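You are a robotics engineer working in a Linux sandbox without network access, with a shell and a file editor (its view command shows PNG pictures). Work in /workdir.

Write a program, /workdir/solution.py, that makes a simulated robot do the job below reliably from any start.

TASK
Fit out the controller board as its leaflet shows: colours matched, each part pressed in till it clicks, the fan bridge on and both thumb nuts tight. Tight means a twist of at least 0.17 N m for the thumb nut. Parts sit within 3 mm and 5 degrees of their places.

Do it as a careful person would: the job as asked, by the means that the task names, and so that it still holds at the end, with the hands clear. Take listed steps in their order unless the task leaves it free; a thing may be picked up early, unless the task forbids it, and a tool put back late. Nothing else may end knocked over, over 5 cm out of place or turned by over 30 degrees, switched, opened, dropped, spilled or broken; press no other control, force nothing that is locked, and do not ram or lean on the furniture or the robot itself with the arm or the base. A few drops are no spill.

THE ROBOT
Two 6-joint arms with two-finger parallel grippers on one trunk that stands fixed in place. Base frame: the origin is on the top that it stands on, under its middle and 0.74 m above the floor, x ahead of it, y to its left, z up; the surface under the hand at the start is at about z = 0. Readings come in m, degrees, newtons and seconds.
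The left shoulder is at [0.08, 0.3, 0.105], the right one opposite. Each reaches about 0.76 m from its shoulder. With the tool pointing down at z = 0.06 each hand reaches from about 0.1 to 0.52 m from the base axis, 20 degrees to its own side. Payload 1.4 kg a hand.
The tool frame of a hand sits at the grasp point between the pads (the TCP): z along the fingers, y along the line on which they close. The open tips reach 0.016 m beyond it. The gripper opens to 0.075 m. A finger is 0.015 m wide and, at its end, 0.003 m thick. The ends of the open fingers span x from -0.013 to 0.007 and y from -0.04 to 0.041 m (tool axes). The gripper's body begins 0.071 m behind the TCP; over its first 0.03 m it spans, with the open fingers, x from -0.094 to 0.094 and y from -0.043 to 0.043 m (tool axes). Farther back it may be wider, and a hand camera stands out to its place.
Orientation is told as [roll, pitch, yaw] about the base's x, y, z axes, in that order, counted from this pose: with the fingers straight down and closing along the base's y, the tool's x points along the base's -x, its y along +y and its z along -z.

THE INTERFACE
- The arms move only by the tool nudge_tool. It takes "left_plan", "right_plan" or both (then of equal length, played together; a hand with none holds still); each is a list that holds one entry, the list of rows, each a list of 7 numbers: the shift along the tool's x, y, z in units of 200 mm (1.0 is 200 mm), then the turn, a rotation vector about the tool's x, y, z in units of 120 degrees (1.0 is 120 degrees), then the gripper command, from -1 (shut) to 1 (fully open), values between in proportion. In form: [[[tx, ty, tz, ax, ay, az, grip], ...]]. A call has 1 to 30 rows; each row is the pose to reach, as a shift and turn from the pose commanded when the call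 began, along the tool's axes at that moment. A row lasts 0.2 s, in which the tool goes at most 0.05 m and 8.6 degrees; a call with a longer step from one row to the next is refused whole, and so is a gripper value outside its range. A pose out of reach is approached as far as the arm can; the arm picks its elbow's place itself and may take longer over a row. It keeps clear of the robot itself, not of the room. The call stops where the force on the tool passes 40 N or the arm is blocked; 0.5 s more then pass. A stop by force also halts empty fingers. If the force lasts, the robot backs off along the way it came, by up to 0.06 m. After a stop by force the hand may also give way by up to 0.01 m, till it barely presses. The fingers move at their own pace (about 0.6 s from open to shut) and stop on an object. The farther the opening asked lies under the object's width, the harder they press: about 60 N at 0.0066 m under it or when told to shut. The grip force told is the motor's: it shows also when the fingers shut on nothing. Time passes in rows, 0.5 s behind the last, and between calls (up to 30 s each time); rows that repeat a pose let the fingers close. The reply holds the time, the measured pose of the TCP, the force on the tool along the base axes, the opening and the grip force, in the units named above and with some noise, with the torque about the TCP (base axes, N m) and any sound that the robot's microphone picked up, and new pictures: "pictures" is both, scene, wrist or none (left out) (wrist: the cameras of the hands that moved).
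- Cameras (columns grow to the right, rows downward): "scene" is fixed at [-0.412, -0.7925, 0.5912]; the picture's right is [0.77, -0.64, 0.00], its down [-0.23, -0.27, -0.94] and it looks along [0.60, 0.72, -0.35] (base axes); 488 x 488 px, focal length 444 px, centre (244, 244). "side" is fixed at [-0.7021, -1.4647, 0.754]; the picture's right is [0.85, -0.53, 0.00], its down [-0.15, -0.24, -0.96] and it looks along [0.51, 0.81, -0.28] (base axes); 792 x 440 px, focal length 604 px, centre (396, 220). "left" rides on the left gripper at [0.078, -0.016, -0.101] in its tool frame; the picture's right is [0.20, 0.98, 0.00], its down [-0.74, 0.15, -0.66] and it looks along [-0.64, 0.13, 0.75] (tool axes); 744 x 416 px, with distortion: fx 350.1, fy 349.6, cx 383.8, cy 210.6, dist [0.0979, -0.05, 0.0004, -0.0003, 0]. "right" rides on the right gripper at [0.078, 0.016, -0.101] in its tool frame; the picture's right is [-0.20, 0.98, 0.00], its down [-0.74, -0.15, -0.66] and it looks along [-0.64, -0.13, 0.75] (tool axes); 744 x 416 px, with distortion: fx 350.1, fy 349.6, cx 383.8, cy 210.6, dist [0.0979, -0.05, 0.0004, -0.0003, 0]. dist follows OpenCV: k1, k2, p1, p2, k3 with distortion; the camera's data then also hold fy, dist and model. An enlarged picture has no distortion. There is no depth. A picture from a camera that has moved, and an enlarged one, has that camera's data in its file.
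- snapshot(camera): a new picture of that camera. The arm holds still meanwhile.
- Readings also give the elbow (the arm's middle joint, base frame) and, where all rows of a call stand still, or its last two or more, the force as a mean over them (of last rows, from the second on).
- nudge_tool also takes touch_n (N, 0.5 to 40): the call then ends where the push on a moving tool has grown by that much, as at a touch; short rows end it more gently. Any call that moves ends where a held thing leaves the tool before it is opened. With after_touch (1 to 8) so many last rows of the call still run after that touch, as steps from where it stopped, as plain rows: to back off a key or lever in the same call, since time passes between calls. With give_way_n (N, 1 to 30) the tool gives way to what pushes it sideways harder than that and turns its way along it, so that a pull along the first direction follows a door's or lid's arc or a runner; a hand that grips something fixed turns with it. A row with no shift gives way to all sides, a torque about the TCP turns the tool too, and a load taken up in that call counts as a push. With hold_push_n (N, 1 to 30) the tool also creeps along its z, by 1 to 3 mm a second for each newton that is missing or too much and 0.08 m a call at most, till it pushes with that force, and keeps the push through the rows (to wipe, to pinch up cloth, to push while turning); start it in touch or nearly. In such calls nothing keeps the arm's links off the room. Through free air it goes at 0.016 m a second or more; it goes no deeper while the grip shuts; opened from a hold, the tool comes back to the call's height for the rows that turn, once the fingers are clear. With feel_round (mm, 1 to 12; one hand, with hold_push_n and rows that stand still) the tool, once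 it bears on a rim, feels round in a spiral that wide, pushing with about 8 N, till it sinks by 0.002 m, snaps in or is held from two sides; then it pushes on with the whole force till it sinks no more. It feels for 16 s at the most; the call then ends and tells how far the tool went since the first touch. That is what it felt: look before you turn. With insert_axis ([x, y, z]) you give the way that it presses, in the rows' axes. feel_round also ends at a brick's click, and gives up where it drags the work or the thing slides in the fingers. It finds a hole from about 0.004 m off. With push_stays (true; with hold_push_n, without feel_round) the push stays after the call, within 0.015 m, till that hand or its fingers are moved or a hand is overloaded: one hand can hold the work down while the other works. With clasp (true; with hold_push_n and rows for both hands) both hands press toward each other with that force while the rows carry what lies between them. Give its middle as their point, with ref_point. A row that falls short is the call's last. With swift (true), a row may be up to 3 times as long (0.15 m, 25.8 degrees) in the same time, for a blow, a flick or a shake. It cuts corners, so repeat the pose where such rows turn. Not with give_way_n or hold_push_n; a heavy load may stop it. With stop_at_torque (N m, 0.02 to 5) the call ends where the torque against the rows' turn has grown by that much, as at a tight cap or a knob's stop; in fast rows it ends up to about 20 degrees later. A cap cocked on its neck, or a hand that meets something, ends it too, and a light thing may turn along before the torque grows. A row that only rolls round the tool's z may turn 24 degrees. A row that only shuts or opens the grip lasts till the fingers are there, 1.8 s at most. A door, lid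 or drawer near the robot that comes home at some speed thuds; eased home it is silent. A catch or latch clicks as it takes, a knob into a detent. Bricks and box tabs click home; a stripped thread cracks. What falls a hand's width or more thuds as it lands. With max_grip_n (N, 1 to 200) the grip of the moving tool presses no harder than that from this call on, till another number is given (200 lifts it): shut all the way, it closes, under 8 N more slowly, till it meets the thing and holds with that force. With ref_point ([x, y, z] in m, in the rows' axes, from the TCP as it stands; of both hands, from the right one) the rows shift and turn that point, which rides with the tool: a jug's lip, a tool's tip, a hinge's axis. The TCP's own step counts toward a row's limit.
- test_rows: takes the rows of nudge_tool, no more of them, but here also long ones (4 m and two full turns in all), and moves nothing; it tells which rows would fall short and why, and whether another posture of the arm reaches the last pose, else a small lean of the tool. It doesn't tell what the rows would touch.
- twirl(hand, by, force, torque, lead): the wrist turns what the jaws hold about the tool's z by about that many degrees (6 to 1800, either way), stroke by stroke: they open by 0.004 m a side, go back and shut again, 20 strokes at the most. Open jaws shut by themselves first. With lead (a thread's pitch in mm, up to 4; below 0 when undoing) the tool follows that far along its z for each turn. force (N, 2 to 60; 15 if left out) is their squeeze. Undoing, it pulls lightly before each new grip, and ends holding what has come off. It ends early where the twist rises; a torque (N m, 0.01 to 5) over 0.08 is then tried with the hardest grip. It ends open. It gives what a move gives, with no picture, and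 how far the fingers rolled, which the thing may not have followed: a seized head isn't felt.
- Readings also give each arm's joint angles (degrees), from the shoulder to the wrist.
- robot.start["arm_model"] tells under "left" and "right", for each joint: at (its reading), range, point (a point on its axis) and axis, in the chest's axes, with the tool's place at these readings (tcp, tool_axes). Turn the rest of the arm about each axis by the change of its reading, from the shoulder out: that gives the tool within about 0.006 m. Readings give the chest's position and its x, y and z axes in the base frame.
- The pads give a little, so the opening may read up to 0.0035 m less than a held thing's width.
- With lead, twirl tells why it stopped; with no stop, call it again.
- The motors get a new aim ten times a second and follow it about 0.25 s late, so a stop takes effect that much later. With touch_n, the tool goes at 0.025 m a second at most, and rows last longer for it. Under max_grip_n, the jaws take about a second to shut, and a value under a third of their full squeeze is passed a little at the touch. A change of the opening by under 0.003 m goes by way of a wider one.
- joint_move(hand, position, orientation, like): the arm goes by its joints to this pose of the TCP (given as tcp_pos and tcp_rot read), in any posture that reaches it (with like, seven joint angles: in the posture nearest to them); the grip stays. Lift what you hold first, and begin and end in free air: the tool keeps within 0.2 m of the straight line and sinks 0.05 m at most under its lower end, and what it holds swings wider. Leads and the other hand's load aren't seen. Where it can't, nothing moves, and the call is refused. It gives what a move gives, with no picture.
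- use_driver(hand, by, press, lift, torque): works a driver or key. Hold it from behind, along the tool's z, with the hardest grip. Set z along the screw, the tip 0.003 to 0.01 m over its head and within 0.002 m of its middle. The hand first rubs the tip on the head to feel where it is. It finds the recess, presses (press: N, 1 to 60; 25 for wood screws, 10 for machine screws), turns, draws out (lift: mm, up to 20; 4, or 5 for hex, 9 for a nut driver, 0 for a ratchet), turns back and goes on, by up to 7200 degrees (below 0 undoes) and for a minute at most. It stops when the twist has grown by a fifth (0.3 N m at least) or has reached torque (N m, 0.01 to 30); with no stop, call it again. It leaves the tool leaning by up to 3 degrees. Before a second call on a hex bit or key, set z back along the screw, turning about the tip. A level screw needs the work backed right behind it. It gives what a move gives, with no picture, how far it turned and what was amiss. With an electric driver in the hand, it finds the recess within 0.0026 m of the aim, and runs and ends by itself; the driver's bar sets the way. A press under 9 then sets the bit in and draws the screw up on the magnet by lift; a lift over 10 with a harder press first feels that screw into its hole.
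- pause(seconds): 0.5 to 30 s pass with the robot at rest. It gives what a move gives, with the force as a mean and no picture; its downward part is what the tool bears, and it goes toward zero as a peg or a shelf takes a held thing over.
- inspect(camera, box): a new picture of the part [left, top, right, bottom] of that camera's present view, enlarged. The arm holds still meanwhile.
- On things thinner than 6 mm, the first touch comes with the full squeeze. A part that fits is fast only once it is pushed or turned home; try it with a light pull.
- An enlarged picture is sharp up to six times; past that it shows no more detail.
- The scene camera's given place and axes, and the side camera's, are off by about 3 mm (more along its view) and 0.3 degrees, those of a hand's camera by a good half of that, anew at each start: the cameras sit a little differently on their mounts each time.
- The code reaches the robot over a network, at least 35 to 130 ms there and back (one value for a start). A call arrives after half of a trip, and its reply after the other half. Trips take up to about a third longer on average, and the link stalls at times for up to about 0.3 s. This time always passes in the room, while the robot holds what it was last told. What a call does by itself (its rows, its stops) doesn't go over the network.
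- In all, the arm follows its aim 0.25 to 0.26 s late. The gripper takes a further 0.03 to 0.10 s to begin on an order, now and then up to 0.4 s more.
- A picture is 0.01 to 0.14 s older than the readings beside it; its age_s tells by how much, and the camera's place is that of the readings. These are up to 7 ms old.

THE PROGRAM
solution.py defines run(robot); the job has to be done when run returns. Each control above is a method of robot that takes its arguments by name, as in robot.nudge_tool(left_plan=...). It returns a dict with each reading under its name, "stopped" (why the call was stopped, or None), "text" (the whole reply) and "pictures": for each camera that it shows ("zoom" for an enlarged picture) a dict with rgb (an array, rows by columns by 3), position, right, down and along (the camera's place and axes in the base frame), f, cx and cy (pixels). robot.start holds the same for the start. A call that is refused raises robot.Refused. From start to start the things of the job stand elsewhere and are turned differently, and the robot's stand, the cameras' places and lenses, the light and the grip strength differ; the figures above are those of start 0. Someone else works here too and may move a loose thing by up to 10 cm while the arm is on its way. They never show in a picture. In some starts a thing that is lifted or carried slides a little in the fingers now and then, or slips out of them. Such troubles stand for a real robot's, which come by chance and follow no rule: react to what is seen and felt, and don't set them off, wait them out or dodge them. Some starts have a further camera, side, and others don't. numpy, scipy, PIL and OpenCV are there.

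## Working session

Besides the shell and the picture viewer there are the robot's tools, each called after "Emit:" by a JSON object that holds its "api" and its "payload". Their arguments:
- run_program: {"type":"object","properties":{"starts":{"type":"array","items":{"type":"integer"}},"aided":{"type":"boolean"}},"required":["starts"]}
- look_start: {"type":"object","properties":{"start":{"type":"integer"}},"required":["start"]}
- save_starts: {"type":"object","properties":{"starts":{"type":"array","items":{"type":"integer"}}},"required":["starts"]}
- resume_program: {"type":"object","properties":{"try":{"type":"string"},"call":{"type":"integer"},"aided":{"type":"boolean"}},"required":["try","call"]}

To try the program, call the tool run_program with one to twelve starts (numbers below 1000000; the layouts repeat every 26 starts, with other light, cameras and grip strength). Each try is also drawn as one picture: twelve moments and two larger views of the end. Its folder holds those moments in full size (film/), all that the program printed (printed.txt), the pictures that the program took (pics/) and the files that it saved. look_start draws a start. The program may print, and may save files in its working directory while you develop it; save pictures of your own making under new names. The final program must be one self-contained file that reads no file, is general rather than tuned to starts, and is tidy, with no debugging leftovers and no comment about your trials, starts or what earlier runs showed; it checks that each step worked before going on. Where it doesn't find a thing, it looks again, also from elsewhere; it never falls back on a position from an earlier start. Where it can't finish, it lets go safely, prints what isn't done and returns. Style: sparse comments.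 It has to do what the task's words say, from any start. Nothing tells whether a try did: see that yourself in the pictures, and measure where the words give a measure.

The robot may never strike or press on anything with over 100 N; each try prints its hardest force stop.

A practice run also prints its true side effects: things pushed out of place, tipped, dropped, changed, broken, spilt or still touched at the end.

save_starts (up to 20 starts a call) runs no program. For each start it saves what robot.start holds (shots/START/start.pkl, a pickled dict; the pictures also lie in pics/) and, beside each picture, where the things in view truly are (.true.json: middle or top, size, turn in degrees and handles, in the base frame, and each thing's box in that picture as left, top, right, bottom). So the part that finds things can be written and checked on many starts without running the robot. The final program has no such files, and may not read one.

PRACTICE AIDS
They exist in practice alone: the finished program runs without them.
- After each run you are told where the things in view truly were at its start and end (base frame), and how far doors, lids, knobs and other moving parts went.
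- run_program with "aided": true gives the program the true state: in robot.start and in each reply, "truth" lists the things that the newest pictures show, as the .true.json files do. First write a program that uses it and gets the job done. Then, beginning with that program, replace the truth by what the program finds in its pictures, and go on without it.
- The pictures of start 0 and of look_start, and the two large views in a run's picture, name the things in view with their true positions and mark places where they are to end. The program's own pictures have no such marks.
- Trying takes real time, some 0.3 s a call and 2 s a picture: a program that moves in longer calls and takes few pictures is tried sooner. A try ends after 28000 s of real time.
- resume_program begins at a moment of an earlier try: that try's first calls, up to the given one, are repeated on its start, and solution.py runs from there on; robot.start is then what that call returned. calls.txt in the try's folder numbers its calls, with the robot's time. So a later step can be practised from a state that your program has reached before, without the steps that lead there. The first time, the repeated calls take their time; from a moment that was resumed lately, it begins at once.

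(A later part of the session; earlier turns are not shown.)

Emit:
{"api": "run_program", "payload": {"starts": [0,1,2,5,8,11,14,15,19,23]}}

```text
start 0: the program ran to its end; ended at 61 s after 44 calls; force stops 0; side effects: none; picture: runs/013_start0/film.png
truly, at the start (base frame, m): fan bridge middle [0.482, -0.095, 0.007], turned -80.0 degrees; red driver module middle [0.343, 0.108, 0.011], turned 56.0 degrees; red heat sink middle [0.132, -0.008, 0.009], turned 78.0 degrees; blue driver module middle [0.181, -0.225, 0.011], turned 56.0 degrees; blue heat sink middle [0.113, 0.11, 0.009], turned -151.0 degrees; yellow driver module middle [0.498, 0.196, 0.011], turned 128.0 degrees; yellow heat sink middle [0.438, 0.126, 0.009], turned 13.0 degrees; purple driver module middle [0.261, 0.064, 0.011], turned 99.0 degrees; purple heat sink middle [0.192, 0.105, 0.009], turned 91.0 degrees; terminal block middle [0.127, -0.086, 0.011], turned -100.0 degrees; terminal block middle [0.229, 0.006, 0.011], turned 126.0 degrees; terminal block middle [0.168, -0.109, 0.011], turned -132.0 degrees; terminal block middle [0.236, -0.247, 0.011], turned -32.0 degrees; processor module middle [0.439, 0.197, 0.01], turned 89.0 degrees; relay middle [0.401, -0.292, 0.016], turned 31.0 degrees; red fuse middle [0.302, -0.242, 0.005], turned 179.0 degrees
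truly, at the end (base frame, m): fan bridge middle [0.482, -0.095, 0.007], turned -80.0 degrees; red driver module middle [0.343, 0.108, 0.011], turned 56.0 degrees; red heat sink middle [0.132, -0.008, 0.009], turned 78.0 degrees; blue driver module middle [0.181, -0.225, 0.011], turned 56.0 degrees; blue heat sink middle [0.113, 0.11, 0.009], turned -151.0 degrees; yellow driver module middle [0.498, 0.196, 0.011], turned 128.0 degrees; yellow heat sink middle [0.438, 0.126, 0.009], turned 13.0 degrees; purple driver module middle [0.261, 0.064, 0.011], turned 99.0 degrees; purple heat sink middle [0.192, 0.105, 0.009], turned 91.0 degrees; terminal block middle [0.127, -0.086, 0.011], turned -100.0 degrees; terminal block middle [0.229, 0.006, 0.011], turned 126.0 degrees; terminal block middle [0.168, -0.109, 0.011], turned -132.0 degrees; terminal block middle [0.236, -0.247, 0.011], turned -32.0 degrees; processor module middle [0.439, 0.197, 0.01], turned 89.0 degrees; relay middle [0.401, -0.292, 0.016], turned 31.0 degrees; red fuse middle [0.302, -0.242, 0.005], turned 179.0 degrees

start 1: the program ran to its end; ended at 58 s after 44 calls; force stops 0; side effects: none; picture: runs/013_start1/film.png
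truly, at the start (base frame, m): fan bridge middle [0.428, -0.075, 0.007], turned -88.0 degrees; red driver module middle [0.235, 0.098, 0.011], turned 141.0 degrees; red heat sink middle [0.479, 0.092, 0.009], turned 81.0 degrees; blue driver module middle [0.197, -0.044, 0.011], turned -85.0 degrees; blue heat sink middle [0.483, 0.15, 0.009], turned 48.0 degrees; yellow driver module middle [0.491, -0.099, 0.011], turned 59.0 degrees; yellow heat sink middle [0.502, 0.198, 0.009], turned 2.0 degrees; purple driver module middle [0.188, -0.11, 0.011], turned -30.0 degrees; purple heat sink middle [0.418, 0.174, 0.009], turned 151.0 degrees; terminal block middle [0.153, -0.353, 0.011], turned -175.0 degrees; terminal block middle [0.195, -0.239, 0.011], turned 93.0 degrees; terminal block middle [0.381, -0.298, 0.011], turned 80.0 degrees; processor module middle [0.495, -0.004, 0.01], turned -118.0 degrees; relay middle [0.5, -0.314, 0.016], turned 90.0 degrees; red fuse middle [0.612, -0.357, 0.015], turned -109.0 degrees; blue fuse middle [0.209, -0.387, 0.015], turned -167.0 degrees
truly, at the end (base frame, m): fan bridge middle [0.428, -0.075, 0.007], turned -88.0 degrees; red driver module middle [0.235, 0.098, 0.011], turned 141.0 degrees; red heat sink middle [0.479, 0.092, 0.009], turned 81.0 degrees; blue driver module middle [0.197, -0.044, 0.011], turned -85.0 degrees; blue heat sink middle [0.483, 0.15, 0.009], turned 48.0 degrees; yellow driver module middle [0.491, -0.099, 0.011], turned 59.0 degrees; yellow heat sink middle [0.502, 0.198, 0.009], turned 2.0 degrees; purple driver module middle [0.188, -0.11, 0.011], turned -30.0 degrees; purple heat sink middle [0.418, 0.174, 0.009], turned 151.0 degrees; terminal block middle [0.153, -0.353,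 0.011], turned -175.0 degrees; terminal block middle [0.381, -0.298, 0.011], turned 80.0 degrees; processor module middle [0.495, -0.004, 0.01], turned -118.0 degrees; relay middle [0.5, -0.314, 0.016], turned 90.0 degrees; red fuse middle [0.612, -0.357, 0.015], turned -109.0 degrees; blue fuse middle [0.209, -0.387, 0.015], turned -167.0 degrees; yellow fuse middle [0.217, -0.163, 0.015], turned 174.0 degrees

start 2: the program ran to its end; ended at 60 s after 44 calls; force stops 0; side effects: none; picture: runs/013_start2/film.png
truly, at the start (base frame, m): fan bridge middle [0.466, -0.027, 0.007], turned -89.0 degrees; red driver module middle [0.175, -0.002, 0.011], turned -17.0 degrees; red heat sink middle [0.413, 0.105, 0.009], turned -54.0 degrees; blue driver module middle [0.212, 0.091, 0.011], turned -121.0 degrees; blue heat sink middle [0.349, 0.121, 0.009], turned 37.0 degrees; yellow driver module middle [0.204, -0.061, 0.011], turned -26.0 degrees; yellow heat sink middle [0.312, 0.09, 0.009], turned -166.0 degrees; purple driver module middle [0.387, 0.175, 0.011], turned -99.0 degrees; purple heat sink middle [0.154, -0.112, 0.009], turned -73.0 degrees; terminal block middle [0.413, -0.179, 0.011], turned -69.0 degrees; terminal block middle [0.231, -0.212, 0.011], turned -105.0 degrees; terminal block middle [0.107, -0.12, 0.011], turned 111.0 degrees; terminal block middle [0.398, -0.288, 0.011], turned 37.0 degrees; processor module middle [0.41, 0.049, 0.01], turned -103.0 degrees; relay middle [0.447, 0.175, 0.016], turned -144.0 degrees; red fuse middle [0.221, -0.379, 0.015], turned -113.0 degrees
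truly, at the end (base frame, m): fan bridge middle [0.466, -0.027, 0.007], turned -89.0 degrees; red driver module middle [0.175, -0.002, 0.011], turned -17.0 degrees; red heat sink middle [0.413, 0.105, 0.009], turned -54.0 degrees; blue driver module middle [0.212, 0.091, 0.011], turned -121.0 degrees; blue heat sink middle [0.349, 0.121, 0.009], turned 37.0 degrees; yellow driver module middle [0.204, -0.061, 0.011], turned -26.0 degrees; yellow heat sink middle [0.312, 0.09, 0.009], turned -166.0 degrees; purple driver module middle [0.387, 0.175, 0.011], turned -99.0 degrees; purple heat sink middle [0.154, -0.112, 0.009], turned -73.0 degrees; terminal block middle [0.413, -0.179, 0.011], turned -69.0 degrees; terminal block middle [0.231, -0.212, 0.011], turned -105.0 degrees; terminal block middle [0.107, -0.12, 0.011], turned 111.0 degrees; terminal block middle [0.398, -0.288, 0.011], turned 37.0 degrees; processor module middle [0.41, 0.049, 0.01], turned -103.0 degrees; relay middle [0.447, 0.175, 0.016], turned -144.0 degrees; red fuse middle [0.221, -0.379, 0.015], turned -113.0 degrees

start 5: the program ran to its end; ended at 57 s after 44 calls; force stops 0; side effects: none; picture: runs/013_start5/film.png
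truly, at the start (base frame, m): fan bridge middle [0.473, 0.132, 0.007], turned -75.0 degrees; red driver module middle [0.371, 0.283, 0.011], turned -158.0 degrees; red heat sink middle [0.506, 0.313, 0.009], turned 105.0 degrees; blue driver module middle [0.309, -0.078, 0.011], turned -59.0 degrees; blue heat sink middle [0.294, 0.401, 0.009], turned -99.0 degrees; yellow driver module middle [0.18, 0.333, 0.011], turned 89.0 degrees; yellow heat sink middle [0.29, 0.267, 0.009], turned -28.0 degrees; purple driver module middle [0.153, 0.048, 0.011], turned 53.0 degrees; purple heat sink middle [0.149, 0.258, 0.009], turned 123.0 degrees; terminal block middle [0.402, -0.06, 0.011], turned 157.0 degrees; terminal block middle [0.564, -0.159, 0.011], turned -121.0 degrees; terminal block middle [0.21, 0.077, 0.011], turned -19.0 degrees; terminal block middle [0.217, -0.01, 0.011], turned 57.0 degrees; processor module middle [0.458, -0.124, 0.01], turned -155.0 degrees; relay middle [0.45, 0.386, 0.016], turned -47.0 degrees; red fuse middle [0.174, -0.032, 0.015], turned -33.0 degrees
truly, at the end (base frame, m): fan bridge middle [0.473, 0.132, 0.007], turned -75.0 degrees; red driver module middle [0.371, 0.283, 0.011], turned -158.0 degrees; red heat sink middle [0.506, 0.313, 0.009], turned 105.0 degrees; blue driver module middle [0.309, -0.078, 0.011], turned -59.0 degrees; blue heat sink middle [0.294, 0.401, 0.009], turned -99.0 degrees; yellow driver module middle [0.18, 0.333, 0.011], turned 89.0 degrees; yellow heat sink middle [0.29, 0.267, 0.009], turned -28.0 degrees; purple driver module middle [0.153, 0.048, 0.011], turned 53.0 degrees; purple heat sink middle [0.149, 0.258, 0.009], turned 123.0 degrees; terminal block middle [0.402, -0.06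, 0.011], turned 157.0 degrees; terminal block middle [0.564, -0.159, 0.011], turned -121.0 degrees; terminal block middle [0.21, 0.077, 0.011], turned -19.0 degrees; terminal block middle [0.217, -0.01, 0.011], turned 57.0 degrees; processor module middle [0.458, -0.124, 0.01], turned -155.0 degrees; relay middle [0.45, 0.386, 0.016], turned -47.0 degrees; red fuse middle [0.174, -0.032, 0.015], turned -33.0 degrees

start 8: the program ran to its end; ended at 57 s after 43 calls; force stops 0; side effects: none; picture: runs/013_start8/film.png
truly, at the start (base frame, m): fan bridge middle [0.442, 0.295, 0.007], turned -93.0 degrees; red driver module middle [0.219, 0.572, 0.011], turned -81.0 degrees; red heat sink middle [0.179, 0.322, 0.009], turned 180.0 degrees; blue driver module middle [0.222, 0.267, 0.011], turned -87.0 degrees; blue heat sink middle [0.26, 0.492, 0.009], turned 46.0 degrees; yellow driver module middle [0.138, 0.505, 0.011], turned -88.0 degrees; purple heat sink middle [0.402, 0.548, 0.009], turned -73.0 degrees; terminal block middle [0.432, 0.078, 0.011], turned 35.0 degrees; terminal block middle [0.157, 0.234, 0.011], turned 157.0 degrees; terminal block middle [0.502, 0.033, 0.011], turned 128.0 degrees; terminal block middle [0.415, 0.12, 0.011], turned -120.0 degrees; processor module middle [0.384, 0.445, 0.01], turned -84.0 degrees; relay middle [0.502, 0.386, 0.016], turned -141.0 degrees; red fuse middle [0.359, 0.069, 0.019], turned -112.0 degrees; blue fuse middle [0.382, 0.166, 0.015], turned -146.0 degrees; yellow fuse middle [0.269, -0.019, 0.015], turned 90.0 degrees
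truly, at the end (base frame, m): fan bridge middle [0.442, 0.295, 0.007], turned -93.0 degrees; red driver module middle [0.219, 0.572, 0.011], turned -81.0 degrees; red heat sink middle [0.179, 0.322, 0.009], turned 180.0 degrees; blue driver module middle [0.222, 0.267, 0.011], turned -87.0 degrees; blue heat sink middle [0.26, 0.492, 0.009], turned 46.0 degrees; yellow driver module middle [0.138, 0.505, 0.011], turned -88.0 degrees; yellow heat sink middle [0.512, 0.498, 0.009], turned -48.0 degrees; purple heat sink middle [0.402, 0.548, 0.009], turned -73.0 degrees; terminal block middle [0.432, 0.078, 0.011], turned 35.0 degrees; terminal block middle [0.157, 0.234, 0.011], turned 157.0 degrees; terminal block middle [0.502, 0.033, 0.011], turned 128.0 degrees; terminal block middle [0.415, 0.12, 0.011], turned -120.0 degrees; processor module middle [0.384, 0.445, 0.01], turned -84.0 degrees; relay middle [0.502, 0.386, 0.016], turned -141.0 degrees; red fuse middle [0.359, 0.069, 0.019], turned -112.0 degrees; blue fuse middle [0.382, 0.166, 0.015], turned -146.0 degrees

start 11: the program ran to its end; ended at 59 s after 44 calls; force stops 0; side effects: none; picture: runs/013_start11/film.png
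truly, at the start (base frame, m): fan bridge middle [0.453, 0.075, 0.007], turned -86.0 degrees; red driver module middle [0.426, 0.4, 0.011], turned -109.0 degrees; blue driver module middle [0.334, 0.339, 0.011], turned -25.0 degrees; blue heat sink middle [0.361, 0.405, 0.009], turned -173.0 degrees; yellow driver module middle [0.454, 0.307, 0.011], turned -108.0 degrees; yellow heat sink middle [0.236, 0.003, 0.009], turned 172.0 degrees; purple driver module middle [0.155, 0.07, 0.011], turned 164.0 degrees; purple heat sink middle [0.391, 0.261, 0.009], turned 50.0 degrees; terminal block middle [0.106, -0.063, 0.011], turned -17.0 degrees; terminal block middle [0.486, -0.068, 0.011], turned -92.0 degrees; terminal block middle [0.285, -0.069, 0.011], turned -174.0 degrees; terminal block middle [0.244, -0.059, 0.011], turned 180.0 degrees; processor module middle [0.236, 0.274, 0.01], turned -89.0 degrees; relay middle [0.481, -0.131, 0.016], turned 59.0 degrees; red fuse middle [0.36, -0.069, 0.015], turned -47.0 degrees; blue fuse middle [0.415, -0.096, 0.015], turned -117.0 degrees
truly, at the end (base frame, m): fan bridge middle [0.453, 0.075, 0.007], turned -86.0 degrees; red driver module middle [0.426, 0.4, 0.011], turned -109.0 degrees; red heat sink middle [0.225, 0.382, 0.009], turned -47.0 degrees; blue driver module middle [0.334, 0.339, 0.011], turned -25.0 degrees; blue heat sink middle [0.361, 0.405, 0.009], turned -173.0 degrees; yellow driver module middle [0.454, 0.307, 0.011], turned -108.0 degrees; yellow heat sink middle [0.236, 0.003, 0.009], turned 172.0 degrees; purple driver module middle [0.155, 0.07, 0.011], turned 164.0 degrees; purple heat sink middle [0.391, 0.261, 0.009], turned 50.0 degrees; terminal block middle [0.106, -0.063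, 0.011], turned -17.0 degrees; terminal block middle [0.486, -0.068, 0.011], turned -92.0 degrees; terminal block middle [0.285, -0.069, 0.011], turned -174.0 degrees; terminal block middle [0.244, -0.059, 0.011], turned 180.0 degrees; processor module middle [0.236, 0.274, 0.01], turned -89.0 degrees; relay middle [0.481, -0.131, 0.016], turned 59.0 degrees; red fuse middle [0.36, -0.069, 0.015], turned -47.0 degrees

start 14: the program ran to its end; ended at 56 s after 43 calls; force stops 0; side effects: none; picture: runs/013_start14/film.png
truly, at the start (base frame, m): fan bridge middle [0.192, 0.227, 0.007], turned -82.0 degrees; red driver module middle [0.259, 0.447, 0.011], turned 165.0 degrees; red heat sink middle [0.129, 0.31, 0.009], turned 147.0 degrees; blue driver module middle [0.251, 0.563, 0.011], turned 176.0 degrees; blue heat sink middle [0.291, 0.528, 0.009], turned -117.0 degrees; yellow driver module middle [0.451, 0.591, 0.011], turned -106.0 degrees; yellow heat sink middle [0.196, 0.562, 0.009], turned 76.0 degrees; purple driver module middle [0.131, 0.375, 0.011], turned -136.0 degrees; purple heat sink middle [0.49, 0.403, 0.009], turned -1.0 degrees; terminal block middle [0.409, 0.322, 0.011], turned -85.0 degrees; terminal block middle [0.502, 0.046, 0.011], turned -84.0 degrees; terminal block middle [0.185, -0.006, 0.011], turned -58.0 degrees; terminal block middle [0.447, 0.292, 0.011], turned -131.0 degrees; processor module middle [0.44, 0.508, 0.01], turned 12.0 degrees; relay middle [0.454, 0.219, 0.016], turned 105.0 degrees; red fuse middle [0.121, 0.061, 0.015], turned -127.0 degrees
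truly, at the end (base frame, m): fan bridge middle [0.192, 0.227, 0.007], turned -82.0 degrees; red driver module middle [0.259, 0.447, 0.011], turned 165.0 degrees; red heat sink middle [0.129, 0.31, 0.009], turned 147.0 degrees; blue driver module middle [0.251, 0.563, 0.011], turned 176.0 degrees; blue heat sink middle [0.291, 0.528, 0.009], turned -117.0 degrees; yellow driver module middle [0.451, 0.591, 0.011], turned -106.0 degrees; yellow heat sink middle [0.196, 0.562, 0.009], turned 76.0 degrees; purple driver module middle [0.131, 0.375, 0.011], turned -136.0 degrees; purple heat sink middle [0.49, 0.403, 0.009], turned -1.0 degrees; terminal block middle [0.409, 0.322, 0.011], turned -85.0 degrees; terminal block middle [0.502, 0.046, 0.011], turned -84.0 degrees; terminal block middle [0.185, -0.006, 0.011], turned -58.0 degrees; terminal block middle [0.447, 0.292, 0.011], turned -131.0 degrees; processor module middle [0.44, 0.508, 0.01], turned 12.0 degrees; relay middle [0.454, 0.219, 0.016], turned 105.0 degrees; red fuse middle [0.121, 0.061, 0.015], turned -127.0 degrees

start 15: the program ran to its end; ended at 62 s after 44 calls; force stops 0; side effects: none; picture: runs/013_start15/film.png
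truly, at the start (base frame, m): fan bridge middle [0.447, 0.134, 0.007], turned -92.0 degrees; red driver module middle [0.257, 0.369, 0.011], turned -11.0 degrees; red heat sink middle [0.269, 0.26, 0.009], turned 60.0 degrees; blue driver module middle [0.228, 0.045, 0.011], turned -166.0 degrees; blue heat sink middle [0.398, 0.372, 0.009], turned -87.0 degrees; yellow driver module middle [0.178, 0.354, 0.011], turned -60.0 degrees; yellow heat sink middle [0.231, 0.182, 0.009], turned -35.0 degrees; purple driver module middle [0.467, 0.354, 0.011], turned 42.0 degrees; purple heat sink middle [0.341, 0.318, 0.009], turned 154.0 degrees; terminal block middle [0.265, -0.067, 0.011], turned -166.0 degrees; terminal block middle [0.501, 0.147, 0.011], turned 85.0 degrees; terminal block middle [0.193, -0.036, 0.011], turned 54.0 degrees; terminal block middle [0.397, -0.08, 0.011], turned -30.0 degrees; processor module middle [0.365, 0.231, 0.011], turned -163.0 degrees; relay middle [0.385, 0.321, 0.016], turned -105.0 degrees; red fuse middle [0.102, 0.001, 0.015], turned 103.0 degrees
truly, at the end (base frame, m): fan bridge middle [0.447, 0.134, 0.007], turned -92.0 degrees; red driver module middle [0.257, 0.369, 0.011], turned -11.0 degrees; red heat sink middle [0.269, 0.26, 0.009], turned 60.0 degrees; blue driver module middle [0.228, 0.045, 0.011], turned -166.0 degrees; blue heat sink middle [0.398, 0.372, 0.009], turned -87.0 degrees; yellow driver module middle [0.178, 0.354, 0.011], turned -60.0 degrees; yellow heat sink middle [0.231, 0.182, 0.009], turned -35.0 degrees; purple driver module middle [0.467, 0.354, 0.011], turned 42.0 degrees; purple heat sink middle [0.341, 0.318, 0.009], turned 154.0 degrees; terminal block middle [0.265, -0.067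, 0.011], turned -166.0 degrees; terminal block middle [0.501, 0.147, 0.011], turned 85.0 degrees; terminal block middle [0.193, -0.036, 0.011], turned 54.0 degrees; terminal block middle [0.397, -0.08, 0.011], turned -30.0 degrees; processor module middle [0.365, 0.231, 0.011], turned -163.0 degrees; relay middle [0.385, 0.321, 0.016], turned -105.0 degrees; red fuse middle [0.102, 0.001, 0.015], turned 103.0 degrees

start 19: the program ran to its end; ended at 57 s after 44 calls; force stops 0; side effects: none; picture: runs/013_start19/film.png
truly, at the start (base frame, m): fan bridge middle [0.46, -0.106, 0.007], turned -93.0 degrees; red driver module middle [0.453, 0.199, 0.011], turned 116.0 degrees; red heat sink middle [0.187, 0.214, 0.009], turned 130.0 degrees; blue driver module middle [0.173, 0.005, 0.011], turned -164.0 degrees; yellow driver module middle [0.492, 0.128, 0.011], turned -69.0 degrees; yellow heat sink middle [0.217, -0.131, 0.009], turned -148.0 degrees; purple driver module middle [0.248, 0.111, 0.011], turned -69.0 degrees; terminal block middle [0.123, -0.351, 0.011], turned 98.0 degrees; terminal block middle [0.443, -0.267, 0.011], turned -149.0 degrees; terminal block middle [0.287, -0.232, 0.011], turned 86.0 degrees; terminal block middle [0.223, -0.28, 0.011], turned 155.0 degrees; processor module middle [0.443, 0.053, 0.01], turned -81.0 degrees; relay middle [0.416, 0.148, 0.016], turned -124.0 degrees; red fuse middle [0.235, -0.236, 0.015], turned -92.0 degrees; blue fuse middle [0.419, -0.407, 0.015], turned 159.0 degrees; yellow fuse middle [0.254, -0.404, 0.015], turned -111.0 degrees
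truly, at the end (base frame, m): fan bridge middle [0.46, -0.106, 0.007], turned -93.0 degrees; red driver module middle [0.453, 0.199, 0.011], turned 116.0 degrees; red heat sink middle [0.187, 0.214, 0.009], turned 130.0 degrees; blue driver module middle [0.173, 0.005, 0.011], turned -164.0 degrees; blue heat sink middle [0.31, 0.173, 0.009], turned -47.0 degrees; yellow driver module middle [0.492, 0.128, 0.011], turned -69.0 degrees; yellow heat sink middle [0.217, -0.131, 0.009], turned -148.0 degrees; purple driver module middle [0.248, 0.111, 0.011], turned -69.0 degrees; purple heat sink middle [0.273, 0.062, 0.009], turned 141.0 degrees; terminal block middle [0.123, -0.351, 0.011], turned 98.0 degrees; terminal block middle [0.443, -0.267, 0.011], turned -149.0 degrees; terminal block middle [0.287, -0.232, 0.011], turned 86.0 degrees; terminal block middle [0.223, -0.28, 0.011], turned 155.0 degrees; processor module middle [0.443, 0.053, 0.01], turned -81.0 degrees; relay middle [0.416, 0.148, 0.016], turned -124.0 degrees; red fuse middle [0.235, -0.236, 0.015], turned -92.0 degrees

start 23: the program ran to its end; ended at 57 s after 44 calls; force stops 0; side effects: none; picture: runs/013_start23/film.png
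truly, at the start (base frame, m): fan bridge middle [0.172, 0.142, 0.007], turned -160.0 degrees; red driver module middle [0.5, 0.013, 0.011], turned -40.0 degrees; red heat sink middle [0.354, 0.304, 0.009], turned -168.0 degrees; blue driver module middle [0.449, 0.182, 0.011], turned 134.0 degrees; blue heat sink middle [0.462, 0.118, 0.009], turned -67.0 degrees; yellow driver module middle [0.504, 0.211, 0.011], turned 42.0 degrees; yellow heat sink middle [0.158, -0.032, 0.009], turned 56.0 degrees; purple driver module middle [0.378, 0.244, 0.011], turned -158.0 degrees; purple heat sink middle [0.303, 0.31, 0.009], turned -150.0 degrees; terminal block middle [0.419, 0.084, 0.011], turned -28.0 degrees; terminal block middle [0.444, -0.094, 0.011], turned 127.0 degrees; terminal block middle [0.445, -0.25, 0.011], turned 133.0 degrees; terminal block middle [0.113, -0.106, 0.011], turned -54.0 degrees; processor module middle [0.371, 0.158, 0.01], turned 98.0 degrees; relay middle [0.515, -0.27, 0.016], turned -67.0 degrees; red fuse middle [0.248, -0.139, 0.015], turned 138.0 degrees
truly, at the end (base frame, m): fan bridge middle [0.172, 0.142, 0.007], turned -160.0 degrees; red driver module middle [0.5, 0.013, 0.011], turned -40.0 degrees; red heat sink middle [0.354, 0.304, 0.009], turned -168.0 degrees; blue driver module middle [0.449, 0.182, 0.011], turned 134.0 degrees; blue heat sink middle [0.462, 0.118, 0.009], turned -67.0 degrees; yellow driver module middle [0.504, 0.211, 0.011], turned 42.0 degrees; yellow heat sink middle [0.158, -0.032, 0.009], turned 56.0 degrees; purple driver module middle [0.378, 0.244, 0.011], turned -158.0 degrees; purple heat sink middle [0.303, 0.31, 0.009], turned -150.0 degrees; terminal block middle [0.419, 0.084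, 0.011], turned -28.0 degrees; terminal block middle [0.444, -0.094, 0.011], turned 127.0 degrees; terminal block middle [0.445, -0.25, 0.011], turned 133.0 degrees; terminal block middle [0.113, -0.106, 0.011], turned -54.0 degrees; processor module middle [0.371, 0.158, 0.01], turned 98.0 degrees; relay middle [0.515, -0.27, 0.016], turned -67.0 degrees; red fuse middle [0.248, -0.139, 0.015], turned 138.0 degrees
```

```bash
cd /workdir && ls && wc -l src/*.py
```

```text
__pycache__
an1.py
build.py
cal1.py
cal2.py
cal3.py
devlib.py
dv.py
ex.py
fb2.py
fb3.py
fb4.py
ffing.py
fitboard.py
fitter.py
fp2.py
fparts.py
log.txt
mont.py
pics
runs
shots
solution.py
src
start0
sv.py
sv2.py
svq.py
t1.py
truth.py
v
x1.py
x2.py
  209 src/a_geo.py
  117 src/b_models.py
  176 src/c_track.py
   71 src/d_kin.py
  135 src/e_arm.py
  708 total
```

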